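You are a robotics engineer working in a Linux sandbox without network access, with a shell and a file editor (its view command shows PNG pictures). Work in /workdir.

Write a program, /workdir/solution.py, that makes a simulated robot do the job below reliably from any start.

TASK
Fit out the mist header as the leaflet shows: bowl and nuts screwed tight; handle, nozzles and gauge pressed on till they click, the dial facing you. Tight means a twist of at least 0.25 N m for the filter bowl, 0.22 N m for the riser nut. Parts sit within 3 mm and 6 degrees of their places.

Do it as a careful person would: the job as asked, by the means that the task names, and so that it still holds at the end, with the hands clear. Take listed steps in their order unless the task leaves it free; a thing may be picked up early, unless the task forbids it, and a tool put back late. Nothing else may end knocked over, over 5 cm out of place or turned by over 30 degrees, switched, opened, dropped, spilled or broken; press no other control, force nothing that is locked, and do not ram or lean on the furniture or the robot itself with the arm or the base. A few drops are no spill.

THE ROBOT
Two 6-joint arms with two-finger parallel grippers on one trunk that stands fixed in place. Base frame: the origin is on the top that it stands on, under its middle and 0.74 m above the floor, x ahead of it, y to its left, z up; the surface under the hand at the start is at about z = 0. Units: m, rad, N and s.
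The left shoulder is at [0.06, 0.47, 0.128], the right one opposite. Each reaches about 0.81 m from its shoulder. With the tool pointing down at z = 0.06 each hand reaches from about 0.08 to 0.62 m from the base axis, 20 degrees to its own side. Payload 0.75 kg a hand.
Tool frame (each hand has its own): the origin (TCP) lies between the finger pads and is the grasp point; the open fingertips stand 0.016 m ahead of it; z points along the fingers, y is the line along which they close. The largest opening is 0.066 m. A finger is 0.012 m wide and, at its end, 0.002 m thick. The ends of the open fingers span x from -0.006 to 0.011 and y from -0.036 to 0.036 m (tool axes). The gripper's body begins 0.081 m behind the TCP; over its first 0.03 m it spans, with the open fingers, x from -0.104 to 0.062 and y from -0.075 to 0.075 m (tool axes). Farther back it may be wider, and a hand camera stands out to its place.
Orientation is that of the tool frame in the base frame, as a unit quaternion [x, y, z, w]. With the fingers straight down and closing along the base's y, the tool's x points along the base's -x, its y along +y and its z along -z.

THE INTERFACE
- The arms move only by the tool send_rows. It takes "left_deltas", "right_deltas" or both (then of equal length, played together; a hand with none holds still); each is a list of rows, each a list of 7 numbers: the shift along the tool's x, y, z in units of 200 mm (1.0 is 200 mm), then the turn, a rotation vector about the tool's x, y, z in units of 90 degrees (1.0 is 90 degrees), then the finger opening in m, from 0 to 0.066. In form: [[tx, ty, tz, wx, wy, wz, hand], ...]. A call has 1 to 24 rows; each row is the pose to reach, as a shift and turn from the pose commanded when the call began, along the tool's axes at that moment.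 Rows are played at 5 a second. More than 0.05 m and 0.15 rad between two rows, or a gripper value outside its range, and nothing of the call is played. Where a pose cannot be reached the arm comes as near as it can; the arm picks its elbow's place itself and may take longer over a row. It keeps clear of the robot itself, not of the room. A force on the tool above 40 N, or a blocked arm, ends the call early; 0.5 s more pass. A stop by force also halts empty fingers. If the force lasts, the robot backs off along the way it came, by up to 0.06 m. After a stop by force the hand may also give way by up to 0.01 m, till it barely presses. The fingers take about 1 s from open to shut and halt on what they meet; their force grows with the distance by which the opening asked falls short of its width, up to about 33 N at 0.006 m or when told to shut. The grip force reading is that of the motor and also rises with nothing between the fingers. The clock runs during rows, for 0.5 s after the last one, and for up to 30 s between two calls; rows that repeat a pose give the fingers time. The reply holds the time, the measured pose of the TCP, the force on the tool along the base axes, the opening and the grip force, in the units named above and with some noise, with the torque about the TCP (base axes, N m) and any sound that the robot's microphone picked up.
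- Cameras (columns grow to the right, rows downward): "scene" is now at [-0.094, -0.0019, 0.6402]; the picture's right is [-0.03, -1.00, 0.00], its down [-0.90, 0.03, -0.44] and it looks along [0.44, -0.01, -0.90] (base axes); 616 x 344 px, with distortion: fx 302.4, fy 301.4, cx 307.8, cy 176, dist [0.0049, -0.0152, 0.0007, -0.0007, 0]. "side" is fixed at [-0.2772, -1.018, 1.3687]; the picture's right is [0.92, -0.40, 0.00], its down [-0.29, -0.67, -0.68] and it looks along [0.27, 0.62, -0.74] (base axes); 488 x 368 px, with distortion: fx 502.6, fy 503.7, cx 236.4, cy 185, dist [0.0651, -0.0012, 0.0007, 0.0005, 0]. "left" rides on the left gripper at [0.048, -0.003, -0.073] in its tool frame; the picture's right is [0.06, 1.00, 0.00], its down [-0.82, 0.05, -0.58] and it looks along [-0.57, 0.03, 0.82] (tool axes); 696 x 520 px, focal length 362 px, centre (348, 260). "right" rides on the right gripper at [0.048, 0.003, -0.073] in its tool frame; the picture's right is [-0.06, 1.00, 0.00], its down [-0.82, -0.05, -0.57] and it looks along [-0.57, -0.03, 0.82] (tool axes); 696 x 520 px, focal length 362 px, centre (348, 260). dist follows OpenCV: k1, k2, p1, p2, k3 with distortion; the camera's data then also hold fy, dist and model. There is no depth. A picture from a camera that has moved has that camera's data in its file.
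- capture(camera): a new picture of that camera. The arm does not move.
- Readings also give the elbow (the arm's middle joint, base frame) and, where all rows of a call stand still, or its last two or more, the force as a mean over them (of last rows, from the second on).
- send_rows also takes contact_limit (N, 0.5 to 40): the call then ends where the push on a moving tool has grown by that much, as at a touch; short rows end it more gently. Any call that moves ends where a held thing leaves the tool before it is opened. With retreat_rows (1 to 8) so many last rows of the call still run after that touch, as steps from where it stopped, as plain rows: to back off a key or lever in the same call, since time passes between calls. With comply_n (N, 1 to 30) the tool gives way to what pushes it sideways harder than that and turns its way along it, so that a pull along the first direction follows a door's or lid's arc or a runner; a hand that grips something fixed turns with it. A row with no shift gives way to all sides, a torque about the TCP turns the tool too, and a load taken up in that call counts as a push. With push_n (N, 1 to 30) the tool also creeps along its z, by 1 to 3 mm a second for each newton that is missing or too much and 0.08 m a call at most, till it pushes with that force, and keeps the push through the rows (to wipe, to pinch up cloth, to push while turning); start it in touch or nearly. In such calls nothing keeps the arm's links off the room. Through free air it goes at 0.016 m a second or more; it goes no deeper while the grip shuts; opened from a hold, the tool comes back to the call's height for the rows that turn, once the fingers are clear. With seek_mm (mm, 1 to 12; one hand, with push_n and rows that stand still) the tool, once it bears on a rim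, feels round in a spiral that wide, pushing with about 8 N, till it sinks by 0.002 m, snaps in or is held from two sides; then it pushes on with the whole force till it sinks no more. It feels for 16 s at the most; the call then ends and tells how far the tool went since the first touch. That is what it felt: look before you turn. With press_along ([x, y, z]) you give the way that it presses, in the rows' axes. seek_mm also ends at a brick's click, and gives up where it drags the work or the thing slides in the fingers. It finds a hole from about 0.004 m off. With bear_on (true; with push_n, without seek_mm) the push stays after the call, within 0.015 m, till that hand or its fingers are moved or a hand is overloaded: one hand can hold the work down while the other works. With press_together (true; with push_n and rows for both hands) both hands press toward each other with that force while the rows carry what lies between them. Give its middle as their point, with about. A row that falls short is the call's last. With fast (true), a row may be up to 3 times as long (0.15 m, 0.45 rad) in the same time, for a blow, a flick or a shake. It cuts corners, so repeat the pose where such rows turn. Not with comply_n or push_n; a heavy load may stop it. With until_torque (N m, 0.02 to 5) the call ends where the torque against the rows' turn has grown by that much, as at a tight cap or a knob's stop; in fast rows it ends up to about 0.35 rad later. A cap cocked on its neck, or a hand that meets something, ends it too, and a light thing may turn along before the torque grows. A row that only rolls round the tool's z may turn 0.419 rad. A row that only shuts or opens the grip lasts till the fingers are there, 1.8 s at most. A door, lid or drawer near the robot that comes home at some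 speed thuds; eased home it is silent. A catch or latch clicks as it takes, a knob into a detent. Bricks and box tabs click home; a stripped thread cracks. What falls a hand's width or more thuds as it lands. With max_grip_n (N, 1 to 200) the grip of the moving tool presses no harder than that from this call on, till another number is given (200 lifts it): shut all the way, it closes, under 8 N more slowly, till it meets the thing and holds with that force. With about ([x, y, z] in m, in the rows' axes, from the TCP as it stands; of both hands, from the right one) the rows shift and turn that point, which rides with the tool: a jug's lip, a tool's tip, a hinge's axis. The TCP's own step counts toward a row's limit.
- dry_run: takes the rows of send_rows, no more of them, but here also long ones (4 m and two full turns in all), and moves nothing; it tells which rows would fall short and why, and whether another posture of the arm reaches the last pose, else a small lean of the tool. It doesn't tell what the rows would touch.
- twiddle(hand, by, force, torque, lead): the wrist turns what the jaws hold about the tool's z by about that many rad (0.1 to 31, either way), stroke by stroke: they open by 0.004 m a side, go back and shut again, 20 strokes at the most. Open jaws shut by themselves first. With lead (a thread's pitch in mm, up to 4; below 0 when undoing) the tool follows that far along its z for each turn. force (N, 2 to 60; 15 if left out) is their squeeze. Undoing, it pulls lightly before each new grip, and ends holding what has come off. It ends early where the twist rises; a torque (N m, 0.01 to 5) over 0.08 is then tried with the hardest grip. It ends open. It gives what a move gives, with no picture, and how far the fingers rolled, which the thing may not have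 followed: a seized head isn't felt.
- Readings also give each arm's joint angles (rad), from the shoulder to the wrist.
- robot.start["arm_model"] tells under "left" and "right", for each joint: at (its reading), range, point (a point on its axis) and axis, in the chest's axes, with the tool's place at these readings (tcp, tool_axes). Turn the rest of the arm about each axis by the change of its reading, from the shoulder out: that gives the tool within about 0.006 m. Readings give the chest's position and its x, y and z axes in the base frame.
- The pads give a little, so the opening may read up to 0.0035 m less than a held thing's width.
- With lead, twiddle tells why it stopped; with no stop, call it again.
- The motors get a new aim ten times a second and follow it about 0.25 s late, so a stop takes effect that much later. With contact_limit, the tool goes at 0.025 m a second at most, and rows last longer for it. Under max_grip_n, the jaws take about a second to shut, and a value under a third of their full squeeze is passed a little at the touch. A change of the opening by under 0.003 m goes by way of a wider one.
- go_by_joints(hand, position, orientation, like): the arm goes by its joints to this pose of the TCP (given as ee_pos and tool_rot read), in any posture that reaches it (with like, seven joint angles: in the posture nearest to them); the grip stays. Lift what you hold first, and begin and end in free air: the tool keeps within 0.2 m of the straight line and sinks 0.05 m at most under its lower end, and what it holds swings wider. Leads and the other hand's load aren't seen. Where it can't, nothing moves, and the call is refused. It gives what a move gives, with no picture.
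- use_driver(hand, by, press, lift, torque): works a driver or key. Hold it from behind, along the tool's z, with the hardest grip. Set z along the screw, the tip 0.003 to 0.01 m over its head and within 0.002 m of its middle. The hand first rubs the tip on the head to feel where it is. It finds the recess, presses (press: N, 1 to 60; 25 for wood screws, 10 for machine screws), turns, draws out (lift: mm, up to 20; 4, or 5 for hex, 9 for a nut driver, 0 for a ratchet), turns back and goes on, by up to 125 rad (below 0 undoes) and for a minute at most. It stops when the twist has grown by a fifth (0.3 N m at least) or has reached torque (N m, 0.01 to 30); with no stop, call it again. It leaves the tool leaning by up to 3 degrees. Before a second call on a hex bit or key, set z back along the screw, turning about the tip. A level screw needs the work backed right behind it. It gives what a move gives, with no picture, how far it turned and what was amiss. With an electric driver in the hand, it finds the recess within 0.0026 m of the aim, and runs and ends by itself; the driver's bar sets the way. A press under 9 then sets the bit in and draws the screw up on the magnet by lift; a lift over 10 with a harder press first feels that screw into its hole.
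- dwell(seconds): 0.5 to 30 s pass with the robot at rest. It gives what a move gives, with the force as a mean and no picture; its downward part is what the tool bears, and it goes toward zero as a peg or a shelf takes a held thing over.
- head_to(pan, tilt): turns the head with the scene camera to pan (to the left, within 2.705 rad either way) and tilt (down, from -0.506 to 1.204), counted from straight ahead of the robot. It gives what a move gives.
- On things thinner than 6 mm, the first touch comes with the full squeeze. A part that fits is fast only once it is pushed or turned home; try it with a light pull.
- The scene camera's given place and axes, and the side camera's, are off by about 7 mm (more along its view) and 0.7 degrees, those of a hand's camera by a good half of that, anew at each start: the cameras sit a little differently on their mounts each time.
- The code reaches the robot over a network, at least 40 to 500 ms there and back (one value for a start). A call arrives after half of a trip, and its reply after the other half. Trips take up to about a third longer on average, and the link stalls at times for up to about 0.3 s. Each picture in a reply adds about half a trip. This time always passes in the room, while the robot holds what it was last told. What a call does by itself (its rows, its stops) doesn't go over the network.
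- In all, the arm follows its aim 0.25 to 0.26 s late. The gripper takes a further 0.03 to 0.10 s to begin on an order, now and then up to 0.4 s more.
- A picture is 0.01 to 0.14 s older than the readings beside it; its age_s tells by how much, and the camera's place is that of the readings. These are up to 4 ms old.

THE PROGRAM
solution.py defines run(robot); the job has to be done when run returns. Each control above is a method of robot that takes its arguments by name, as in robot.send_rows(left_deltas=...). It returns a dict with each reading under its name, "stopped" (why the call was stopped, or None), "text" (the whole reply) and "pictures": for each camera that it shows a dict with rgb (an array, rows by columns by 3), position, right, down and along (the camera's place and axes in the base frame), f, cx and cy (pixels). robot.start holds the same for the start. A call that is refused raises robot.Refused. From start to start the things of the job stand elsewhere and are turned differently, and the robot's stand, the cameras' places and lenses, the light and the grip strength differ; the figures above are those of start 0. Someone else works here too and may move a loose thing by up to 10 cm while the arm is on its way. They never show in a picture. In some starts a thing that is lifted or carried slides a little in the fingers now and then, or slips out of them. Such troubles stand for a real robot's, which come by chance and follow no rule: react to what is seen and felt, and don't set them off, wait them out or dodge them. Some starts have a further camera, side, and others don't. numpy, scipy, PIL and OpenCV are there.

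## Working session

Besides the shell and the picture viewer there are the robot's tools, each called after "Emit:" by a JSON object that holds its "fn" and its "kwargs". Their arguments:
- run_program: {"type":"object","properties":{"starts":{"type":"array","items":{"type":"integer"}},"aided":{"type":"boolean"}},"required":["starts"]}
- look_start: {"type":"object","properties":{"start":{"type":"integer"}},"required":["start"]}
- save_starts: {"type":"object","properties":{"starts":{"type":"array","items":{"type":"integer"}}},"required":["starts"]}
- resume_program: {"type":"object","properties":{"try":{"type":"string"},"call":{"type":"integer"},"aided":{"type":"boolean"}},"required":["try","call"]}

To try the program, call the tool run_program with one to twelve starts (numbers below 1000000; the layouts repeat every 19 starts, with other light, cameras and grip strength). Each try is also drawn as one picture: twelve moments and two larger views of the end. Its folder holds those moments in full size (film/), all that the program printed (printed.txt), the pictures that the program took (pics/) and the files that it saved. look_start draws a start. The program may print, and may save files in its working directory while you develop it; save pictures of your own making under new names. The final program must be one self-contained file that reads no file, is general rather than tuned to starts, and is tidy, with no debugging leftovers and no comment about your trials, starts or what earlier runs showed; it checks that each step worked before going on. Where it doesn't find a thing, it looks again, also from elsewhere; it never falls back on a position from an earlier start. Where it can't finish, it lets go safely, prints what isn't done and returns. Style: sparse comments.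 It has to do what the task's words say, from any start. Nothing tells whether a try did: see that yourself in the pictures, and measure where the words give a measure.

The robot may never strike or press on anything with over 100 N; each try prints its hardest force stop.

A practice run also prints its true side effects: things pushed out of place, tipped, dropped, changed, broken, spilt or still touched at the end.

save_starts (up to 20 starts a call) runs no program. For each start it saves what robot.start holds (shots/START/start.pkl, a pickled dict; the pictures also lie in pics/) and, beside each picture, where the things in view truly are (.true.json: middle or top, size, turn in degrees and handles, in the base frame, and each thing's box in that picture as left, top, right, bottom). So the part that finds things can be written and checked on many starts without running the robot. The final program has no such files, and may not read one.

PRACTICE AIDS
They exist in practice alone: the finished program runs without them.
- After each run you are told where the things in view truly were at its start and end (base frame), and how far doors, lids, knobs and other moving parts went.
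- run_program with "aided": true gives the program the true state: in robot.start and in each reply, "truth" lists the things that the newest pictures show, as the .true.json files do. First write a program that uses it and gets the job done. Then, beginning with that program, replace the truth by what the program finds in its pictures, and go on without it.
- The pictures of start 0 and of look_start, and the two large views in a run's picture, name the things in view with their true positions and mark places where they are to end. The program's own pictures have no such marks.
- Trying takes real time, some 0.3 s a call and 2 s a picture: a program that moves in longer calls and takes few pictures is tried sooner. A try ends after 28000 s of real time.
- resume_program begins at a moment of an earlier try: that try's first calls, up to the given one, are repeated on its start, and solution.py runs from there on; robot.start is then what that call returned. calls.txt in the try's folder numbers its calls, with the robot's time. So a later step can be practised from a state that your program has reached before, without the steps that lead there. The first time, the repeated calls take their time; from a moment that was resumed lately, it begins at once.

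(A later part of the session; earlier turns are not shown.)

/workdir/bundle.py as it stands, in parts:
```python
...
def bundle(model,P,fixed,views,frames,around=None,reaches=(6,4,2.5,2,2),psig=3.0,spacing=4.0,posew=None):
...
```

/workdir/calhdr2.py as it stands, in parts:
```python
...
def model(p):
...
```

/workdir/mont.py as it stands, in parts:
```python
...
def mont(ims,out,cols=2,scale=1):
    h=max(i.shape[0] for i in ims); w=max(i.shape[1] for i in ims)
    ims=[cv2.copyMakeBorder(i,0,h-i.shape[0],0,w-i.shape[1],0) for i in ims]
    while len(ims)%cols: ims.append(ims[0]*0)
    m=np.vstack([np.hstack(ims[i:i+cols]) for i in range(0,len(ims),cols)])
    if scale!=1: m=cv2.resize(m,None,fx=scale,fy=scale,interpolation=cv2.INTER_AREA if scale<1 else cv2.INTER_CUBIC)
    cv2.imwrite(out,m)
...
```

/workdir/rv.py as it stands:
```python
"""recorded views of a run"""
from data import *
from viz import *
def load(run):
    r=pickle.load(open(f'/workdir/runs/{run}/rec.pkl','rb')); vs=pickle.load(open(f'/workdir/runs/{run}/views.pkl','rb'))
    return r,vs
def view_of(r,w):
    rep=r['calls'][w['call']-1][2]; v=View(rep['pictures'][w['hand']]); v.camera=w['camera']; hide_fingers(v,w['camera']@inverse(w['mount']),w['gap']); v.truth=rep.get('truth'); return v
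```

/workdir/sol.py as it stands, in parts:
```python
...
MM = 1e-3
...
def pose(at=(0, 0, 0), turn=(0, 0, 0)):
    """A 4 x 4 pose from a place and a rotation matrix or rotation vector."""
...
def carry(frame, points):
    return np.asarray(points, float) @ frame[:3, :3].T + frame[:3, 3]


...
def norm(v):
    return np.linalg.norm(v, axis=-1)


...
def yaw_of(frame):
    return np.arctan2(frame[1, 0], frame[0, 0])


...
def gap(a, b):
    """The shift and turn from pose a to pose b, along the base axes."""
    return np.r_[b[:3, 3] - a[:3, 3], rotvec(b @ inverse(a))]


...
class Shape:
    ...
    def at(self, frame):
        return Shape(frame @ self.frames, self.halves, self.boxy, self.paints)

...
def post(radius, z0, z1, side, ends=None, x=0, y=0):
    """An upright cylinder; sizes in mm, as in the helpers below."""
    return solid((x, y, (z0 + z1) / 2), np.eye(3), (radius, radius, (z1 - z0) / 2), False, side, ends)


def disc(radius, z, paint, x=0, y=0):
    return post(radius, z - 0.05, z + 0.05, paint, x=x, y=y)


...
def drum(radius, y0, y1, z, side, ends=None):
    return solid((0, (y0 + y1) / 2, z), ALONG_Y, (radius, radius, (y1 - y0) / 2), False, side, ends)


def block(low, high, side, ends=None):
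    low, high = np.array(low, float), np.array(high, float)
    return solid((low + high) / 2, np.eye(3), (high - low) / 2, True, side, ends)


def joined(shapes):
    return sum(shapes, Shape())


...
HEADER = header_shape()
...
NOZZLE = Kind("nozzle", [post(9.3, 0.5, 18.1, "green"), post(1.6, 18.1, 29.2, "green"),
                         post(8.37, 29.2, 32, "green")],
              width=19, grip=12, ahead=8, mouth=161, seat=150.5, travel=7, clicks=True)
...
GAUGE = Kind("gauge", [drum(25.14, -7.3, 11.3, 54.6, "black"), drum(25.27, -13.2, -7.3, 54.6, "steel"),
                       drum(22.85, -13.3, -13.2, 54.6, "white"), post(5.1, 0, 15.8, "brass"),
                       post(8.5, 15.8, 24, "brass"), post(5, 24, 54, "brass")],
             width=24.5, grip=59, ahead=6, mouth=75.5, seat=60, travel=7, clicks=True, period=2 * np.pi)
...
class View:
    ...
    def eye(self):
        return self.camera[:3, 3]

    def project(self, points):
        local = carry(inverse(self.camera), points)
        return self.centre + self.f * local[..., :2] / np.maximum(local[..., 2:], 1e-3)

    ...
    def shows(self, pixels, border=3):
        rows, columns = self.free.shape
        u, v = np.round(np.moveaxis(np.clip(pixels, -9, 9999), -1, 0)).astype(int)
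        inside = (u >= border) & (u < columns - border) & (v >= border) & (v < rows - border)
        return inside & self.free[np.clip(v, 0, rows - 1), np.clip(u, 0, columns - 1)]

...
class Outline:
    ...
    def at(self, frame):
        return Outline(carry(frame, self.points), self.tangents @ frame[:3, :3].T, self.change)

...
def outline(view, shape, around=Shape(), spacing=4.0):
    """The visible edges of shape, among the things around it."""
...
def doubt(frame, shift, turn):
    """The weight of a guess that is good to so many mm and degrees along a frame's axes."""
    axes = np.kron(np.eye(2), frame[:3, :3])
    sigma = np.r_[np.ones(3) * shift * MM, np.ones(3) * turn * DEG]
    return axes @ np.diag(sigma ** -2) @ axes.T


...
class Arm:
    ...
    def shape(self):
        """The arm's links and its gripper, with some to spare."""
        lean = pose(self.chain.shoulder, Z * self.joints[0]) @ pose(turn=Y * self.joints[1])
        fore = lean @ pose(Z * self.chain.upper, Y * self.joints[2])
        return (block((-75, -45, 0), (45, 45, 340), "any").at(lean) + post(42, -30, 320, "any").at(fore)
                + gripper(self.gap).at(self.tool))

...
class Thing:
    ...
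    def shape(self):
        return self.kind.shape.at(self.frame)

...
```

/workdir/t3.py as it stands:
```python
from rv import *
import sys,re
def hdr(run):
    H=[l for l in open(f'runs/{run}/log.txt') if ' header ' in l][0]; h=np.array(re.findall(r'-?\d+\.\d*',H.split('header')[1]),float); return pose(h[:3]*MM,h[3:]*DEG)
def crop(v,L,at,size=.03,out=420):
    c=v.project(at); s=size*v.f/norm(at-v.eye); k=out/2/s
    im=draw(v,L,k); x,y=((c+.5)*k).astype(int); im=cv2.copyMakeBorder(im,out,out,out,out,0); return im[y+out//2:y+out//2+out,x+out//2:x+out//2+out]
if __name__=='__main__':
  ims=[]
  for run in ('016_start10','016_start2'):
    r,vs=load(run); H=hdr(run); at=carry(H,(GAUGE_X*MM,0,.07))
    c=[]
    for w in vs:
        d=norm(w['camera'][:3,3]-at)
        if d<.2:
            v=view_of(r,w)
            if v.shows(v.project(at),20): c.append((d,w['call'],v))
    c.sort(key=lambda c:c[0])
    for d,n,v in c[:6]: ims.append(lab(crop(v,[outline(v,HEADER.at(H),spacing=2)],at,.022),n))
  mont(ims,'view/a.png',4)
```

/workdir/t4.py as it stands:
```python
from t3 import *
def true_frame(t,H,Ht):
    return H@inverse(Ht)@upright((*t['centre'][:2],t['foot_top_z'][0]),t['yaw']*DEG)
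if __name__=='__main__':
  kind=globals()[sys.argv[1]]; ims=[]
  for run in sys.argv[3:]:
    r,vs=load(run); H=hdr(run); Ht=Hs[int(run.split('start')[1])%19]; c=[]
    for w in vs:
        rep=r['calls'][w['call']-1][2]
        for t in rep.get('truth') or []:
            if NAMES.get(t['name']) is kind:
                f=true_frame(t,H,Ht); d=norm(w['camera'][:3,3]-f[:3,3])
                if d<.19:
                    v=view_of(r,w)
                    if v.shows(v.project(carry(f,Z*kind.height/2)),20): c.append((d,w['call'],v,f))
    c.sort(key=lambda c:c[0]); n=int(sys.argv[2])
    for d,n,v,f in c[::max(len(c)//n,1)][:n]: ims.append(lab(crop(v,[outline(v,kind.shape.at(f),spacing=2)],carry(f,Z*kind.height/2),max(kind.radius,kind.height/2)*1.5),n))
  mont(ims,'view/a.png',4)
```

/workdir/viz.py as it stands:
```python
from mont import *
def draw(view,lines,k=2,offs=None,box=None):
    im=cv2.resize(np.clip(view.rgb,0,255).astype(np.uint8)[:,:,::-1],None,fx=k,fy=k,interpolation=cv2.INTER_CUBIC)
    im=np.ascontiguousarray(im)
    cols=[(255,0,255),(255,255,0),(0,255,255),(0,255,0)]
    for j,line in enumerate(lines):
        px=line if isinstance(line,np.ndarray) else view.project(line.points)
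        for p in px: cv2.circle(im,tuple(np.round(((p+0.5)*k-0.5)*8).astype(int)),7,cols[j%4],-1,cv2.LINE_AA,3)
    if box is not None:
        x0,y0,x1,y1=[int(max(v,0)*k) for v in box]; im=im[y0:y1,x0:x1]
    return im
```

View /workdir/view/a.png

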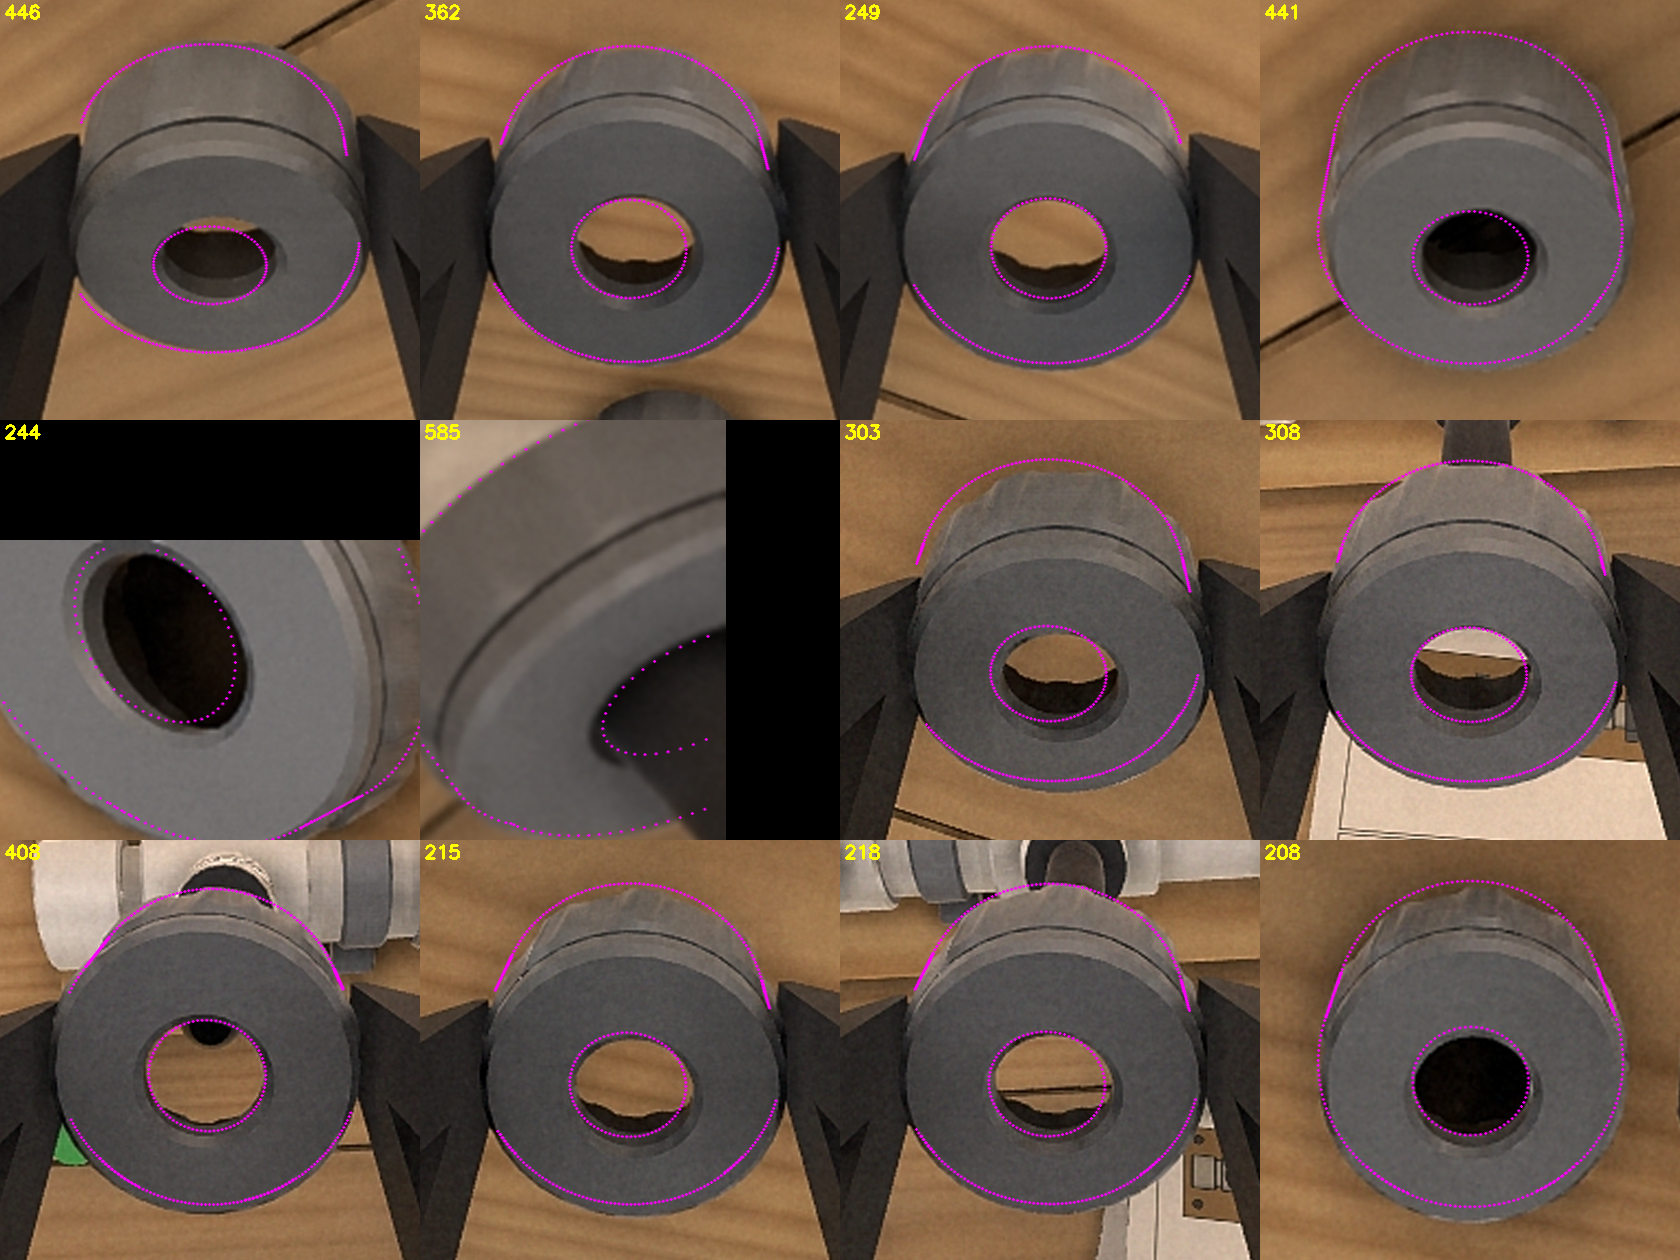

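```bash
cd /workdir && cat > cal2.py <<'E'
from t4 import *
from bundle import bundle
import glob,os
def collect(kind,runs,dmax=.2,n=60):
    c=[]
    for run in runs:
        r,vs=load(run); H=hdr(run); Ht=Hs[int(run.split('start')[1])%19]
        for w in vs:
            rep=r['calls'][w['call']-1][2]; tr=rep.get('truth') or []
            for t in tr:
                if NAMES.get(t['name']) is kind and t['tilt']<=(1 if kind is not NOZZLE else 0):
                    f=true_frame(t,H,Ht); 
                    if kind is GAUGE: f=f@pose((0,GOFF*MM,0))
                    d=norm(w['camera'][:3,3]-f[:3,3])
                    if d<dmax:
                        v=view_of(r,w)
                        ar=HEADER.at(H)+joined(NAMES[u['name']].shape.at(true_frame(u,H,Ht)) for u in tr if u['name'] in NAMES and u is not t)
                        if v.shows(v.project(carry(f,Z*kind.height/2)),20) and len(outline(v,kind.shape.at(f),ar,3))>40: c.append((d,run+':%d'%w['call'],v,f,ar,t))
    c.sort(key=lambda c:c[0]); return c[:n]
GOFF=0
M={
'NUT':(lambda p:joined([post(p['r0'],p['z0'],p['z1'],'grey'),post(p['r1'],p['z1'],p['z2'],'grey'),post(p['r2'],p['z2'],p['z3'],'grey'),disc(p['rh'],p['z3'],'hole')]),dict(r0=17,z0=.5,z1=14,r1=17.3,z2=18,r2=16.3,z3=19.8,rh=6.5),['z1','z2']),
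'NOZZLE':(lambda p:joined([post(p['r0'],p['z0'],p['z1'],'green'),post(1.6,p['z1'],p['z2'],'green'),post(p['r2'],p['z2'],p['z3'],'green')]),dict(r0=9.3,z0=.5,z1=18.1,z2=29.2,r2=8.37,z3=32),[]),
'HANDLE':(lambda p:joined([block((-p['x'],-p['y'],p['z0']),(p['x'],p['y'],p['z1']),'red')]),dict(x=29.7,y=6.6,z0=1,z1=20),[]),
'SCREEN':(lambda p:joined([post(p['r0'],p['z0'],p['z1'],'blue'),post(p['r1'],p['z1'],p['z2'],'mesh'),post(p['r0'],p['z2'],p['z3'],'blue'),disc(p['rh'],p['z3'],'hole')]),dict(r0=12.6,z0=0,z1=7.9,r1=11.43,z2=68.5,z3=76.65,rh=9.3),[]),
'BOWL':(lambda p:joined([post(p['r0'],p['z0'],p['z1'],'black'),post(p['r1'],p['z1'],p['z2'],'glass'),post(p['r2'],p['z2'],p['z3'],'glass')]),dict(r0=26.5,z0=0,z1=23.6,r1=24.56,z2=74.5,r2=21.6,z3=83.1),[]),
'SEAL':(lambda p:joined([post(p['r0'],p['z0'],p['z1'],'orange'),disc(p['rh'],p['z1'],'wood')]),dict(r0=27.07,z0=1.2,z1=3.7,rh=21),[]),
'RISER':(lambda p:joined([post(p['r0'],p['z0'],p['z1'],'black'),post(p['r1'],p['z1'],p['z2'],'black'),post(p['r2'],p['z2'],p['z3'],'black'),post(p['r3'],p['z3'],p['z4'],'black'),post(p['r4'],p['z4'],p['z5'],'black')]),dict(r0=5.5,z0=0,z1=14,r1=11.1,z2=16.9,r2=5.92,z3=84.1,r3=4.38,z4=91.5,r4=3.2,z5=94.6),[]),
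'GAUGE':(lambda p:joined([drum(p['r0'],p['y1'],p['y2'],p['zc'],'black'),drum(p['r1'],p['y0'],p['y1'],p['zc'],'steel'),drum(22.85,p['y0']-.1,p['y0'],p['zc'],'white'),post(p['rs'],p['z0'],p['z1'],'brass'),post(p['rh'],p['z1'],24,'brass'),post(5,24,54,'brass')]),dict(r0=25.14,y1=-7.3,y2=11.3,zc=54.6,r1=25.27,y0=-13.2,rs=5.1,z0=0,z1=15.8,rh=8.5),[]),
}
if __name__=='__main__':
    runs=sys.argv[2:]
    for name in sys.argv[1].split(','):
        kind=globals()[name]; c=collect(kind,runs,.22 if kind.height>.05 else .18); model,P,fixed=M[name]; print(name,len(c),'true height',np.diff(c[0][5]['foot_top_z']),c[0][5].get('size'))
        W=[doubt(np.eye(4),(.8,.8,.6),(.4,.4,.5))*5 for x in c]
        P,fr=bundle(model,P,fixed,[x[2] for x in c],[x[3] for x in c],[x[4] for x in c],spacing=3,posew=W)
        d=np.array([gap(x[3],f) for x,f in zip(c,fr)]); print('  shift mean',d[:,:3].mean(0)/MM,'sd',d[:,:3].std(0)/MM)
        mont([lab(crop(x[2],[outline(x[2],model(P).at(f),x[4],spacing=2)],carry(f,Z*kind.height/2),max(kind.radius,kind.height/2)*1.5),x[1][4:]) for x,f in list(zip(c,fr))[::max(len(c)//12,1)][:12]],f'view/{name}.png',4)
E
python3 cal2.py NUT,NOZZLE,HANDLE,SCREEN,BOWL,SEAL,RISER,GAUGE 016_start10 016_start2
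```

```text
NUT 30 true height [0.02] [0.036, 0.036, 0.019]
median 0.3141993845285155 share 0.685036496350365
r0=17.46 z0=1.82 r1=17.26 r2=16.94 z3=19.47 rh=6.61
  shift mean [ 0.28  0.34 -0.  ] sd [0.58 0.64 0.26]
NOZZLE 11 true height [0.03] [0.019, 0.019, 0.032]
median 0.18165865720172217 share 0.9274116523400191
r0=9.33 z0=0.91(±0.2) z1=18.60(±0.2) z2=29.71(±0.2) r2=8.35 z3=32.11(±0.2)
  shift mean [ 0.18 -0.01  0.  ] sd [0.4  0.5  0.39]
HANDLE 3 true height [0.02] [0.06, 0.014, 0.02]
median 0.25389980820226854 share 0.8575949367088608
x=28.31 y=6.59 z0=-3.64(±0.7) z1=20.16(±0.4)
  shift mean [-0.1   0.04 -0.01] sd [0.13 0.12 0.02]
SCREEN 15 true height [0.08] [0.025, 0.025, 0.077]
median 0.18354721520504122 share 0.7835001220405174
r0=12.55 z0=1.74(±0.3) z1=11.58(±0.2) r1=12.05 z2=69.17(±0.2) z3=77.02 rh=9.29
  shift mean [-0.14 -0.33  0.  ] sd [0.27 0.35 0.25]
BOWL 15 true height [0.09] [0.054, 0.054, 0.085]
median 0.16724799424235576 share 0.6540822019713595
r0=26.85 z0=1.45(±0.2) z1=24.66(±0.2) r1=24.52 z2=76.46(±0.2) r2=21.03 z3=84.60
  shift mean [-0.11 -0.34  0.  ] sd [0.63 0.94 0.32]
SEAL 19 true height [0.01] [0.054, 0.054, 0.005]
median 0.2108498598332273 share 0.7752698724239451
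r0=26.93 z0=1.93(±0.2) z1=4.49 rh=20.98
  shift mean [ 0.01 -0.5   0.  ] sd [0.41 0.73 0.26]
RISER 60 true height [0.1] [0.022, 0.022, 0.095]
median 0.13442098155380328 share 0.9431000654022237
r0=5.98(±0.7) z0=0.05(±2.2) z1=15.15 r1=11.01 z2=17.98 r2=5.88 z3=84.74 r3=4.31 z4=92.75 r4=3.04 z5=95.52
  shift mean [ 0.31 -0.14  0.  ] sd [0.42 0.49 0.16]
GAUGE 8 true height [0.08] [0.05, 0.024, 0.08]
median 0.1995013718742769 share 0.6918429003021148
r0=24.58 y1=-7.80 y2=11.41 zc=55.83(±0.2) r1=24.58 y0=-13.65 rs=4.60(±0.3) z0=0.03(±2.0) z1=16.46(±1.4) rh=7.54(±0.5)
  shift mean [ 0.03 -0.07  0.  ] sd [0.22 0.29 0.15]
```

```bash
cd /workdir && cat > t5.py <<'E'
from rv import *
import sys
r,vs=load(sys.argv[1]); h=sys.argv[2]
for i in range(int(sys.argv[3]),int(sys.argv[4])):
    n,k,rep=r['calls'][i]
    if not isinstance(rep,dict): print(i+1,n,rep); continue
    rows=k.get(h+'_deltas'); R=Rotation.from_quat(rep[h+'_tool_rot']).as_matrix()
    print(i+1,n[:6],len(rows) if rows else '', np.array(rows[-1][:3])*200 if rows else '', '%.3f'%(rows[-1][5]*np.pi/2) if rows else '','yaw %.3f'%yaw_of(R),np.array(rep[h+'_ee_pos'])*1e3,np.array(rep[h+'_force']),np.array(rep[h+'_ft_torque']),'%.1f'%(rep[h+'_finger_gap']*1e3),rep[h+'_finger_force'],rep['stopped'] or '')
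E
python3 t5.py 016_start10 right 505 527
```

```text
506 send_r 1 [0. 0. 0.] 0.000 yaw 0.733 [390.   -8.5  89.4] [4.  6.9 3.6] [-0.15 -0.03 -0.11] 33.8 32.7 
507 send_r 11 [ 2.7  -3.67  5.37] 1.002 yaw -0.259 [389.4  -5.3  89. ] [1.9 4.2 4. ] [-0.49  0.15  0.15] 33.8 33.2 
508 send_r 11 [ 0.44 -1.44  0.45] 0.999 yaw -1.258 [391.8  -2.9  88.7] [3.1 3.4 1.5] [-0.25  0.19  0.1 ] 33.8 33.0 
509 send_r 11 [ 2.61 -3.14 -8.64] 1.005 yaw -2.259 [395.   -3.4  88.1] [-3.9 -4.3 -4.9] [-0.08 -0.55  0.1 ] 33.8 33.5 
510 send_r 2 [1.1  1.74 3.12] 0.176 yaw -2.444 [395.1  -4.2  88.1] [6.1 7.8 4. ] [-0.34 -0.27  0.08] 33.8 33.3 
511 send_r 1 [-0.99 -2.1   6.56] 0.039 yaw -2.479 [395.3  -4.1  88.3] [-4.  -5.2 -0.6] [-0.21 -0.5   0.09] 33.8 33.1 
512 send_r 1 [ 0.01 -0.06 -0.01] 0.035 yaw -2.513 [395.4  -4.2  88.3] [-4.6 -5.9 -0.6] [-0.17 -0.44  0.1 ] 33.8 33.1 
513 send_r 1 [  2.89   2.08 -13.1 ] 0.030 yaw -2.553 [395.5  -4.5  88.2] [ 5.7  8.8 -2.3] [-0.13 -0.22  0.09] 33.8 33.4 
514 send_r 1 [-1.    0.1   6.22] 0.035 yaw -2.580 [395.4  -4.6  88.1] [ 8.1 11.   4. ] [-0.49 -0.15  0.12] 33.8 33.2 
515 send_r 1 [-0.79  0.28  6.9 ] 0.035 yaw -2.622 [395.5  -4.7  88.1] [5.  7.9 5.2] [-0.35 -0.09  0.11] 33.8 32.6 
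516 send_r 1 [-0.   -0.09 -0.02] 0.035 yaw -2.649 [395.6  -4.6  88.2] [-2.3 -4.4 -0.7] [-0.26 -0.4   0.08] 33.8 33.1 
517 send_r 1 [ 2.11 -0.98 -3.74] 0.035 yaw -2.686 [395.6  -5.   87.8] [ 7.6 12.7  4.2] [-0.45 -0.28  0.1 ] 33.8 33.2 
518 send_r 1 [-2.08  0.9   3.69] 0.035 yaw -2.729 [395.6  -5.   87.8] [3.7 4.6 3.1] [-0.33 -0.04  0.09] 33.8 33.2 
519 send_r 1 [-0.08 -0.21 -0.02] 0.035 yaw -2.755 [395.7  -5.   87.9] [-1.2 -2.9  1. ] [-0.28 -0.37  0.12] 33.8 32.8 
520 send_r 1 [-0.15 -0.31 -0.02] 0.035 yaw -2.796 [395.7  -5.3  87.8] [6.7 8.6 7. ] [-0.39 -0.01  0.12] 33.8 33.5 
521 send_r 1 [-0.03 -0.12 -0.02] 0.035 yaw -2.828 [395.8  -5.3  87.8] [-0.4 -2.1  2. ] [-0.24 -0.34  0.11] 33.8 32.6 
522 send_r 1 [ 0.01 -0.06 -0.02] 0.035 yaw -2.863 [395.8  -5.6  87.8] [6.  7.9 8.7] [-0.44  0.12  0.1 ] 33.8 33.3 
523 send_r 1 [-0.04 -0.12 -0.02] 0.035 yaw -2.879 [396.   -5.4  87.9] [-0.4 -5.7 -0.5] [-0.58  0.25  0.78] 33.8 33.2 
524 send_r 1 [-1.92  0.11 -6.55] -0.028 yaw -2.877 [396.1  -5.3  87.9] [-5.8 -9.1 -0.2] [0.21 0.09 0.21] 33.8 32.8 
525 send_r 1 [0. 0. 0.] 0.000 yaw -2.875 [396.1  -5.4  87.9] [0.5 0.9 0.4] [-0.13  0.14  0.07] 44.8 0.0 
526 send_r 7 [ 3.15 -0.15  1.39] -0.813 yaw -2.075 [395.5  -7.8  92. ] [-4.9 -6.4 -1.5] [ 0.06  0.04 -0.05] 44.8 0.0 
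527 send_r 4 [ 1.51 -1.38 -6.12] 0.006 yaw -2.075 [390.5  -7.3  88.1] [4.8 7.9 0.2] [-0.07 -0.01 -0.06] 44.8 0.0 
```

```bash
cd /workdir && cat > t6.py <<'E'
from rv import *
r,vs=load('016_start10')
print(r['start']['arm_model']['right']['range'])
for i in (490,495,496,497,501,502,503,518,519,520,521,522,523): print(i+1,np.round(r['calls'][i][2]['right_joint angles'],3).tolist(),r['calls'][i][2]['right_ft_torque'][2])
print(r['calls'][522][2]['text'])
E
python3 t6.py; python3 t5.py 016_start10 right 470 504 | cut -c1-150
```

```text
[[-3.05433, 3.05433], [-1.81514, 1.22173], [0.0, 0.0], [0.03491, 3.10669], [-3.05433, 3.05433], [-1.8326, 2.19911], [-3.05433, 3.05433]]
491 [0.944, 0.918, 0.0, 0.567, 0.01, 1.684, 2.868] 0.03
496 [0.951, 0.972, 0.0, 0.457, 0.007, 1.738, -0.93] 0.11
497 [0.951, 0.974, 0.0, 0.452, 0.007, 1.74, -0.927] -0.02
498 [0.951, 0.97, 0.0, 0.463, 0.007, 1.733, -0.927] 0.02
502 [0.951, 0.967, 0.0, 0.468, 0.009, 1.73, -0.934] 0.1
503 [0.951, 0.979, 0.0, 0.442, 0.009, 1.747, -0.932] -0.03
504 [0.951, 0.976, 0.0, 0.454, 0.009, 1.738, -0.932] -0.02
519 [0.942, 0.967, 0.0, 0.475, 0.009, 1.723, 0.557] 0.12
520 [0.942, 0.963, 0.0, 0.483, 0.009, 1.719, 0.597] 0.12
521 [0.942, 0.965, 0.0, 0.48, 0.009, 1.721, 0.63] 0.11
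522 [0.942, 0.96, 0.0, 0.489, 0.009, 1.716, 0.661] 0.1
523 [0.941, 0.963, 0.0, 0.482, 0.012, 1.719, 0.681] 0.78
524 [0.941, 0.969, 0.0, 0.471, 0.012, 1.726, 0.677] 0.21
time: 1002.3
left_ee_pos: [0.1999, 0.5153, 0.2999]
left_tool_rot: [-0.008, 1.0, 0.0, 0.007]
left_force: [-1.0, -1.0, 0.4]
left_ft_torque: [0.0, -0.01, 0.02]
left_finger_gap: 0.0284
left_finger_force: 0.0
left_joint angles: [-0.319, -0.667, 0.0, 1.901, 0.005, 1.895, -0.304]
left_elbow: [-0.0719, 0.4259, 0.401]
right_ee_pos: [0.396, -0.0054, 0.0879]
right_tool_rot: [-0.131, 0.991, -0.005, -0.012]
right_force: [-0.4, -5.7, -0.5]
right_ft_torque: [-0.58, 0.25, 0.78]
right_finger_gap: 0.0338
right_finger_force: 33.2
right_joint angles: [0.941, 0.963, 0.0, 0.482, 0.012, 1.719, 0.681]
right_elbow: [0.2252, -0.243, 0.2502]
right joints allow a turn about the tool's z of: [2.269, -3.665]
chest position: [-0.0001, -0.0001, 0.128]
chest axes: [[1.0, 0.0, 0.0], [0.0, 1.0, 0.0], [0.0, 0.0, 1.0]]
head pan, tilt: [0.0, 1.051]
471 send_r 22 [ 5.78 -3.11 -3.73] -2.798 yaw 0.726 [391.1  -8.7  98.1] [3.3 5.8 1.9] [-0.1   0.03 -0.02] 44.8 0.1 
472 send_r 1 [0. 0. 0.] 0.000 yaw 0.737 [390.2  -8.1  97.9] [4.9 8.  5.7] [-0.18 -0.03 -0.08] 34.7 33.5 
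473 send_r 11 [ 2.03 -6.48  5.37] 0.998 yaw -0.259 [389.5  -5.4  97.4] [-6.  -7.6  0.8] [-0.08 -0.04  0.11] 34.7 32.5 
474 send_r 11 [ 2.78 -0.56  0.42] 1.003 yaw -1.260 [391.7  -3.1  96.8] [-2.5 -3.9  0.3] [-0.14  0.06  0.11] 34.7 33.1 
475 send_r 11 [ 3.38 -2.27  3.46] 1.005 yaw -2.259 [394.4  -4.   96.3] [6.8 8.8 7.4] [-0.25 -0.14  0.13] 34.7 33.0 
476 send_r 11 [  1.75   1.64 -15.91] 0.994 yaw 3.021 [395.6  -6.8  96.1] [10.1 13.7  0.3] [-0.52 -0.08  0.09] 34.7 33.4 
477 send_r 11 [-0.24 -1.97  0.57] 1.002 yaw 2.020 [394.2  -9.1  95.4] [2.7 5.6 0.1] [-0.07 -0.09  0.07] 34.7 33.0 
478 send_r 9 [ 0.69 -1.84  0.51] 0.800 yaw 1.223 [391.6  -9.2  95.2] [5.6 8.9 0.1] [-0.09 -0.35  0.12] 34.7 32.8 
479 send_r 1 [0.32 0.99 4.86] -0.013 yaw 1.223 [391.5  -9.3  95.2] [4.6 7.8 3.2] [-0.06  0.11 -0.04] 34.7 33.0 
480 send_r 1 [0. 0. 0.] 0.000 yaw 1.223 [391.3  -9.1  93.2] [4.2 6.3 1.6] [-0.09  0.03 -0.02] 44.8 0.1 
481 send_r 24 [ 3.81 -2.99 -6.39] -3.091 yaw -1.979 [394.5  -6.3 101. ] [-2.6 -2.4 -1.8] [ 0.07  0.02 -0.01] 44.8 0.1 
482 send_r 21 [ 4.66 -3.74  9.39] -2.698 yaw 0.726 [390.7  -8.3  94.3] [-2.5 -2.5 -0.6] [ 0.03 -0.01 -0.04] 44.8 0.0 
483 send_r 1 [0. 0. 0.] 0.000 yaw 0.728 [390.5  -8.   94.3] [-6.5 -7.7 -0.2] [ 0.16  0.02 -0.05] 34.7 33.3 
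484 send_r 11 [ 2.63 -3.9   5.33] 1.002 yaw -0.261 [389.8  -5.5  93.7] [0.7 2.  2.1] [-0.45  0.21  0.09] 34.7 33.0 
485 send_r 11 [ 0.18 -1.52  0.45] 0.998 yaw -1.262 [392.1  -3.2  94.1] [2.8 5.5 6.6] [-0.16  0.08  0.12] 34.7 32.5 
486 send_r 11 [ 3.46 -2.04 -5.89] 1.005 yaw -2.263 [394.7  -3.7  92.9] [-3.1 -3.8 -4. ] [-0.06 -0.36  0.12] 34.7 32.8 
487 send_r 11 [ 1.35  1.56 -6.56] 0.994 yaw 3.023 [395.5  -6.7  92.4] [10.7 14.   1. ] [-0.52 -0.05  0.07] 34.7 32.7 
488 send_r 11 [-0.15 -1.92  0.57] 1.002 yaw 2.022 [394.   -8.7  92.1] [-2.4 -2.6 -9.7] [ 0.1  -0.27  0.06] 34.7 32.6 
489 send_r 9 [ 0.51 -1.1   0.51] 0.800 yaw 1.218 [391.7  -8.9  91.8] [-1.8 -1.  -3.4] [ 0.07 -0.16  0.13] 34.7 32.7 
490 send_r 1 [0.15 0.35 5.98] -0.008 yaw 1.218 [391.6  -9.   91.7] [4.4 6.5 4.1] [-0.16  0.09  0.04] 34.7 33.0 
491 send_r 1 [0. 0. 0.] 0.000 yaw 1.218 [391.4  -9.   89.4] [4.3 7.1 2.1] [-0.05  0.04  0.03] 44.8 0.0 
492 send_r 24 [ 3.48 -2.92 -7.51] -3.096 yaw -1.981 [393.4  -6.9  91. ] [ 7.7 10.5  1.4] [-0.05  0.1  -0.06] 44.8 0.1 
493 send_r 21 [ 4.71 -3.73  9.35] -2.698 yaw 0.730 [390.1  -9.8  88.2] [-3.7 -4.4 -1.6] [ 0.02 -0.05 -0.07] 44.8 0.0 
494 send_r 1 [0. 0. 0.] 0.000 yaw 0.733 [389.4  -8.8  91.8] [-4.7 -5.3  0. ] [ 0.16 -0.02 -0.02] 34.7 33.2 
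495 send_r 11 [ 2.58 -4.21  5.34] 1.002 yaw -0.259 [388.7  -4.9  91.4] [-6.9 -8.  -0.4] [-0.05 -0.04  0.11] 34.7 32.6 
496 send_r 11 [ 0.49 -1.42  0.44] 0.999 yaw -1.258 [391.4  -2.2  90.7] [5.6 7.9 7. ] [-0.28  0.09  0.11] 34.7 33.0 
497 send_r 1 [-2.   -0.3  -6.79] -0.013 yaw -1.263 [391.6  -2.1  90.8] [-3.  -2.7 -0.6] [-0.03 -0.02 -0.02] 34.7 32.9 
498 send_r 1 [0. 0. 0.] 0.000 yaw -1.263 [391.4  -2.1  89.5] [4.1 6.8 0.7] [-0.08  0.03  0.02] 44.8 0.1 
499 send_r 16 [7.42 2.45 1.68] -1.988 yaw 0.728 [389.   -9.2  92.2] [-3.6 -5.3 -1.9] [ 0.03 -0.06 -0.03] 44.8 0.1 
500 send_r 1 [0. 0. 0.] 0.000 yaw 0.730 [389.2  -9.1  91.6] [2.7 5.5 2.9] [-0.09  0.   -0.08] 34.6 32.7 
501 send_r 11 [ 2.75 -3.41  5.36] 1.003 yaw -0.259 [388.3  -4.9  91.2] [-1.9 -1.2  1.5] [-0.52  0.17  0.12] 34.6 32.8 
502 send_r 11 [ 0.11 -1.56  0.45] 0.998 yaw -1.257 [391.2  -2.1  90.6] [6.3 7.6 8.3] [-0.29  0.2   0.1 ] 34.6 33.2 
503 send_r 1 [-2.13 -0.2  -7.43] -0.017 yaw -1.260 [391.4  -1.7  90.8] [-7.2 -8.8 -6.6] [ 0.27 -0.26 -0.03] 34.6 32.6 
504 send_r 1 [0. 0. 0.] 0.000 yaw -1.260 [391.5  -1.8  89.6] [3.6 5.6 0.4] [-0.08  0.04 -0.02] 45.5 0.1 
```

```bash
cd /workdir && python3 t5.py 016_start10 right 339 350 | cut -c1-150; python3 t5.py 016_start10 right 424 434 | cut -c1-150;  python3 t5.py 016_start10 left 158 167 | cut -c1-150; python3 t5.py 016_start2 right 465 474 | cut -c1-150; grep "  turn" runs/016_start2/log.txt | cut -c1-100
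```

```text
340 send_r 1 [-0.17  2.98 -3.61] 0.030 yaw -1.565 [ 391.6 -142.9   88.3] [2.7 3.4 0.1] [-0.06 -0.21  0.1 ] 34.6 33.4 
341 send_r 1 [ 0.11 -0.02  0.08] 0.035 yaw -1.604 [ 391.7 -142.9   88.3] [ 2.9  3.2 -0.1] [-0.12 -0.09  0.11] 34.6 32.9 
342 send_r 1 [ 0.04 -0.01 -0.01] 0.035 yaw -1.631 [ 391.7 -142.9   88.3] [ 3.3  2.7 -0.9] [-0.12  0.    0.14] 34.6 32.6 
343 send_r 1 [-2.01 -1.71 -2.95] 0.035 yaw -1.670 [ 391.8 -142.9   88.3] [ 1.8  0.6 -2. ] [-0.09  0.26  0.19] 34.6 33.4 
344 send_r 1 [-0.01 -0.05 -0.07] 0.035 yaw -1.698 [ 391.8 -142.9   88.3] [ 2.3  0.7 -2. ] [-0.05  0.26  0.27] 34.6 33.5 
345 send_r 1 [-0.04 -0.01 -0.09] 0.035 yaw -1.736 [ 391.9 -142.9   88.3] [ 2.4  0.3 -2.3] [-0.08  0.36  0.33] 34.6 32.7 
346 send_r 1 [0.36 0.13 6.65] 0.035 yaw -1.765 [ 391.9 -142.8   88.3] [-2.8 -4.4  0.4] [ 0.07 -0.14  0.38] 34.6 32.5 
347 send_r 1 [ 3.1  -0.73 -3.49] 0.040 yaw -1.799 [ 392.  -142.8   88.3] [2.  0.9 0.1] [0.09 0.29 0.54] 34.6 32.6 
348 send_r 1 [-2.22  0.59 -0.04] -0.026 yaw -1.802 [ 392.  -142.8   88.3] [-0.2  0.  -0.3] [-0.15 -0.12 -0.03] 34.6 32.9 
349 send_r 1 [0. 0. 0.] 0.000 yaw -1.799 [ 392.4 -142.4   88.3] [ 0.4 -0.4  0.1] [ 0.06 -0.04  0.  ] 44.6 0.0 
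350 send_r 11 [ 5.34 -1.52  0.38] 1.331 yaw -3.112 [ 391.4 -144.4   89.3] [3.6 4.2 1.1] [0.   0.1  0.01] 44.6 0.2 
425 send_r 1 [-0.09 -0.16  0.13] 0.035 yaw 1.886 [392.6 -77.8  88.8] [3.6 4.3 3.9] [-0.02 -0.32  0.15] 33.8 33.3 
426 send_r 1 [ 0.55  0.55 -7.84] 0.035 yaw 1.855 [392.5 -77.9  88.6] [ 9.   8.3 -1.8] [-0.29  0.39  0.16] 33.8 32.7 
427 send_r 1 [1.03 2.36 9.71] 0.036 yaw 1.819 [392.5 -77.8  88.8] [-6.9 -8.2 -0.4] [ 0.19 -0.4   0.2 ] 34.0 32.7 
428 send_r 1 [-1.47 -2.37 -9.64] 0.035 yaw 1.786 [392.4 -77.6  88.7] [7.1 7.7 0.6] [-0.29  0.43  0.26] 33.8 32.3 
429 send_r 1 [1.54 2.01 9.71] 0.035 yaw 1.751 [392.3 -77.6  88.8] [-2.3 -4.5  1.4] [-0.08  0.28  0.3 ] 33.8 32.5 
430 send_r 1 [ 0.   -0.06  0.01] 0.035 yaw 1.724 [392.3 -77.5  88.8] [-6.2 -8.1 -0.2] [ 0.12 -0.43  0.41] 33.8 32.7 
431 send_r 1 [-2.06 -1.88 -9.63] 0.035 yaw 1.693 [392.2 -77.6  88.7] [6.  7.7 0. ] [-0.19  0.29  0.49] 33.8 32.5 
432 send_r 1 [1.23 1.36 4.51] -0.026 yaw 1.690 [392.2 -77.5  88.8] [1.8 2.3 0.8] [-0.18  0.43 -0.12] 33.8 32.9 
433 send_r 1 [0. 0. 0.] 0.000 yaw 1.694 [393.1 -77.2  88.7] [1.8 1.9 0.3] [-0.03  0.07 -0.06] 44.8 0.1 
434 send_r 12 [ 2.11  2.76 -4.81] -1.472 yaw -3.118 [394.5 -75.2  94.4] [-4.3 -3.  -1.4] [ 0.04 -0.11 -0.07] 44.8 0.2 
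159 send_r 1 [ 0.   -0.06  0.  ] 0.035 yaw 2.881 [391.3 153.2 120.4] [-1.3  1.7 -9.6] [-0.02 -0.1   0.17] 48.8 33.2 
160 send_r 1 [ 0.   -0.06  0.  ] 0.035 yaw 2.845 [391.3 153.1 120.4] [ 0.7 -0.8 -7.5] [ 0.09 -0.02  0.17] 48.8 32.6 
161 send_r 1 [ 0.01 -0.06  0.  ] 0.035 yaw 2.814 [391.3 153.  120.4] [-2.9  2.4 -9.4] [ 0.06 -0.19  0.2 ] 48.8 33.0 
162 send_r 1 [ 0.01 -0.06  0.  ] 0.035 yaw 2.778 [391.3 152.9 120.4] [ 2.2 -0.4 -6.8] [ 0.21 -0.07  0.25] 48.8 33.2 
163 send_r 1 [ 0.01 -0.06  0.  ] 0.035 yaw 2.749 [391.2 152.9 120.4] [ -1.2   1.  -10.8] [-0.28 -0.13  0.38] 48.8 33.1 
164 send_r 1 [2.36 0.82 2.74] 0.035 yaw 2.719 [391.2 152.8 120.3] [ 2.8 -2.6 -6.7] [ 0.11 -0.16  0.49] 48.8 32.9 
165 send_r 1 [-1.88  1.67  7.16] -0.028 yaw 2.719 [391.2 152.8 120.3] [-3.1  2.   0.7] [-0.15 -0.18  0.05] 48.8 33.0 
166 send_r 1 [0. 0. 0.] 0.000 yaw 2.719 [391.2 152.8 120.5] [-0.9  0.3  0.1] [0.06 0.05 0.02] 58.7 0.0 
167 send_r 2 [ 0.99 -0.14 -3.51] -0.178 yaw 2.889 [391.5 152.4 123.4] [ 2.4 -2.5  0. ] [-0.03  0.   -0.1 ] 58.7 0.0 
466 send_r 1 [ 0.05 -0.    0.08] 0.035 yaw -1.189 [ 391.5 -191.3   89.1] [-3.  -1.3  4.2] [-0.09 -0.02  0.17] 34.4 23.0 
467 send_r 1 [-0.05  0.04  0.08] 0.035 yaw -1.231 [ 391.6 -191.3   89.1] [-3.7 -2.1  1.8] [ 0.06 -0.15  0.14] 34.4 23.1 
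468 send_r 1 [-0.04 -0.26 -0.18] 0.035 yaw -1.263 [ 391.7 -191.3   89.1] [-2.7 -3.2  1.9] [ 0.08 -0.24  0.21] 34.4 23.6 
469 send_r 1 [ 0.05 -0.01  0.08] 0.035 yaw -1.295 [ 391.7 -191.3   89.1] [-1.3 -1.3  2.1] [ 0.01 -0.04  0.24] 34.4 22.9 
470 send_r 1 [-0.36 -0.73 -0.2 ] 0.035 yaw -1.327 [ 391.9 -191.4   89.1] [-3.8 -1.4  1.9] [ 0.07 -0.18  0.29] 34.4 22.5 
471 send_r 1 [0.43 0.42 0.07] 0.035 yaw -1.361 [ 391.9 -191.4   89.1] [-2.5 -2.5  3.8] [0.02 0.1  0.37] 34.4 23.2 
472 send_r 1 [0.98 1.9  2.6 ] 0.035 yaw -1.395 [ 392.  -191.3   89.1] [0.5 1.1 6. ] [-0.02  0.22  0.47] 34.4 23.3 
473 send_r 1 [-1.49 -3.01 -9.17] -0.022 yaw -1.400 [ 392.  -191.3   89. ] [-2.9 -0.7  0.5] [ 0.03 -0.2   0.  ] 34.4 23.0 
474 send_r 1 [0. 0. 0.] 0.000 yaw -1.398 [ 393.  -190.9   89.4] [0.5 1.5 0. ] [ 0.02 -0.1  -0.05] 44.8 0.0 
[132 281]   turn 18.74 tq 0.18 [1.  0.  1.7] [0.7 0.1 3.5] base 0.11
[133 282]   turn 18.77 tq 0.24 [ 1.1 -0.   1.7] [-1.   0.   2.8] base 0.11
[134 283]   turn 18.80 tq 0.37 [ 1.2 -0.   1.7] [ 1.7 -1.8  4.6] base 0.11
[135 284]   turn 18.82 tq 0.52 [ 1.2 -0.   1.8] [ 1.9 -2.   3.2] base 0.11
[284 557]   turn 18.99 tq 0.18 [ 0.9 -0.   2.5] [1.7 0.2 7.7] base 0.11
[286 560]   turn 19.03 tq 0.32 [0.8 0.  2.5] [-2.  -3.8  6. ] base 0.11
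[287 560]   turn 19.06 tq 0.36 [ 0.7 -0.1  2.6] [-1.4 -2.8  5.5] base 0.11
[288 562]   turn 19.08 tq 0.46 [ 0.7 -0.1  2.4] [-3.  -4.2  4.6] base 0.11
[381 748]   turn 19.25 tq 0.18 [ 0.5 -1.   2.8] [-0.5 -1.2  8.2] base 0.11
[382 749]   turn 19.27 tq 0.24 [ 0.4 -0.9  2.7] [ 0.  -0.3  7.7] base 0.11
[383 750]   turn 19.29 tq 0.27 [ 0.5 -0.7  2.7] [ -7.3 -10.8   3.6] base 0.11
[384 751]   turn 19.31 tq 0.29 [ 0.4 -0.5  2.5] [5.4 6.8 6.8] base 0.11
[385 752]   turn 19.34 tq 0.38 [ 0.4 -0.4  2.6] [-0.2  1.1  6.8] base 0.11
[386 752]   turn 19.36 tq 0.44 [ 0.3 -0.2  2.5] [-2.6 -4.1  5.2] base 0.11
[468 929]   turn 18.82 tq 0.21 [0.6 0.3 1.4] [-2.7 -3.2  1.9] base 0.11
[469 930]   turn 18.84 tq 0.24 [0.5 0.3 1.3] [-1.3 -1.3  2.1] base 0.11
[470 931]   turn 18.86 tq 0.29 [0.6 0.2 1.3] [-3.8 -1.4  1.9] base 0.11
[471 932]   turn 18.88 tq 0.37 [0.6 0.3 1.3] [-2.5 -2.5  3.8] base 0.11
[472 933]   turn 18.89 tq 0.47 [0.6 0.3 1.3] [0.5 1.1 6. ] base 0.11
```

```bash
cd /workdir && python3 t5.py 016_start10 left 636 652 | cut -c1-150; cat body.py | head -50; ls view | head -80
```

```text
from hdrviews import *
d=pickle.load(open('runs/004_start0/rec.pkl','rb')); S=d['shots']; M,_=mount(S[0],'left',.066)
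B=joined([block((-25,-78,-111),(30,78,-81),'black'),block((30,-12,-100),(66,12,-73),'black'),block((-106,-30,-160),(-45,30,-108),'black'),block((-30,-30,-230),(35,30,-111),'black'),
 block((-27,35,-81),(33,65,-40),'black'),block((-18,34,-40),(25,59,-15),'black'),block((-9,33,-15),(16,48,2),'black'),block((-4,33,2),(12,40,16),'black')])
ims=[]
for s in S[12:14]:
    v=handview(s,'left',.066,M); T=tool_pose(s['state'],'right')
    v.camera=pose(turn=[0,0,0.03])@pose(-v.eye)@v.camera; v.camera[:3,3]=s['position']
    sh=B.at(T); p,_,_=sh.edges(v.eye,0.003); px=v.project(p)
    v.rgb=255*(v.rgb/255)**.6
    ims.append(draw(v,[px],2,box=(230,70,490,370))[::-1,::-1])
d=pickle.load(open('runs/005_start9/rec.pkl','rb')); s=[s for s in d['shots'] if s['cam']=='scene'][0]; v=View(s)
R=joined([post(68,0,65,'black',x=-5),post(50,65,130,'black',x=-5),post(110,0,15,'black',x=60,y=470),post(78,0,95,'black',x=60,y=470),post(110,0,15,'black',x=60,y=-470),post(78,0,95,'black',x=60,y=-470)])
p,_,_=R.edges(v.eye,0.008); ims.append(draw(v,[v.project(p)],1.75))
h=600; cv2.imwrite('view/a.png',np.hstack([cv2.resize(i,(int(i.shape[1]*h/i.shape[0]),h)) for i in ims]))
BOWL.png
GAUGE.png
HANDLE.png
NOZZLE.png
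NUT.png
RISER.png
SCREEN.png
SEAL.png
a.png
b.png
c.png
d.png
scenes0.png
scenes1.pngTraceback (most recent call last):
  File "/workdir/t5.py", line 7, in <module>
    rows=k.get(h+'_deltas'); R=Rotation.from_quat(rep[h+'_tool_rot']).as_matrix()
                                                  ~~~^^^^^^^^^^^^^^^
KeyError: 'left_tool_rot'
```

```bash
cd /workdir && sed -i 's/    if not isinstance(rep,dict): /    if n=="capture": print(i+1,n); continue\n    if not isinstance(rep,dict): /' t5.py && python3 t5.py 016_start10 left 636 652 | cut -c1-150; python3 body.py 2>&1 | tail -1; ls runs/016_start10/film
```

```text
637 capture
638 send_r 4 [ 3.21  0.85 30.57] 0.047 yaw -1.206 [462.4 141.1 103.2] [-0.2  0.6  1.3] [ 0.03  0.01 -0.04] 40.3 0.1 
639 capture
640 send_r 1 [ -1.86   0.63 -12.3 ] -0.001 yaw -1.210 [461.5 140.5  97.4] [ 7.5 -6.3 -0.4] [-0.1   0.06 -0.03] 40.3 0.1 
641 send_r 6 [ 7.65 -1.81 42.29] -0.004 yaw -1.212 [459.7 141.3  61.5] [ 6.1 -5.1  0.3] [ 0.02  0.03 -0.08] 40.3 0.1 
642 send_r 1 [0. 0. 0.] 0.000 yaw -1.210 [459.2 141.9  61.2] [ 2.  -1.2 -1. ] [-0.07 -0.03 -0.06] 52.4 0.1 
643 send_r 8 [-10.29   0.26 -52.4 ] 0.014 yaw -1.206 [460.1 141.2 122. ] [-7.1  5.9 -2.1] [-0.04 -0.02  0.04] 52.4 0.0 
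644 send_r 4 [-17.92   7.61  -9.05] -0.009 yaw -1.202 [447.8 153.3 133.9] [-7.6  7.4 -1.9] [-0.04 -0.02  0.  ] 40.3 0.0 
645 capture
646 send_r 5 [26.88 -7.39 23.5 ] 0.011 yaw -1.212 [461.6 140.4 102.3] [-7.3  7.4 -0.9] [-0.02 -0.05  0.07] 40.3 0.1 
647 capture
648 send_r 1 [-3.96  2.48 -6.11] -0.013 yaw -1.207 [460.2 139.8  97.1] [ 5.  -3.9  0. ] [-0.08  0.   -0.07] 40.3 0.1 
649 send_r 6 [10.78 -2.41 33.15] -0.006 yaw -1.213 [460.7 140.4  63.9] [ 9.3 -7.9 -0.3] [-0.01  0.08 -0.08] 40.3 0.1 
650 send_r 1 [0. 0. 0.] 0.000 yaw -1.210 [460.5 140.6  62.8] [ 9.6 -9.1  0.5] [ 0.08  0.07 -0.1 ] 23.0 33.3 
651 send_r 4 [ -4.67  -0.74 -16.88] 0.014 yaw -1.212 [461.  139.9  91.2] [-8.2  7.5 -1.8] [-0.09 -0.09  0.07] 23.0 32.7 
652 capture
NameError: name 'tool_pose' is not defined
00_0s.png
01_37s.png
02_90s.png
03_132s.png
04_210s.png
05_297s.png
06_459s.png
07_634s.png
08_781s.png
09_913s.png
10_1134s.png
11_1284s.png
```

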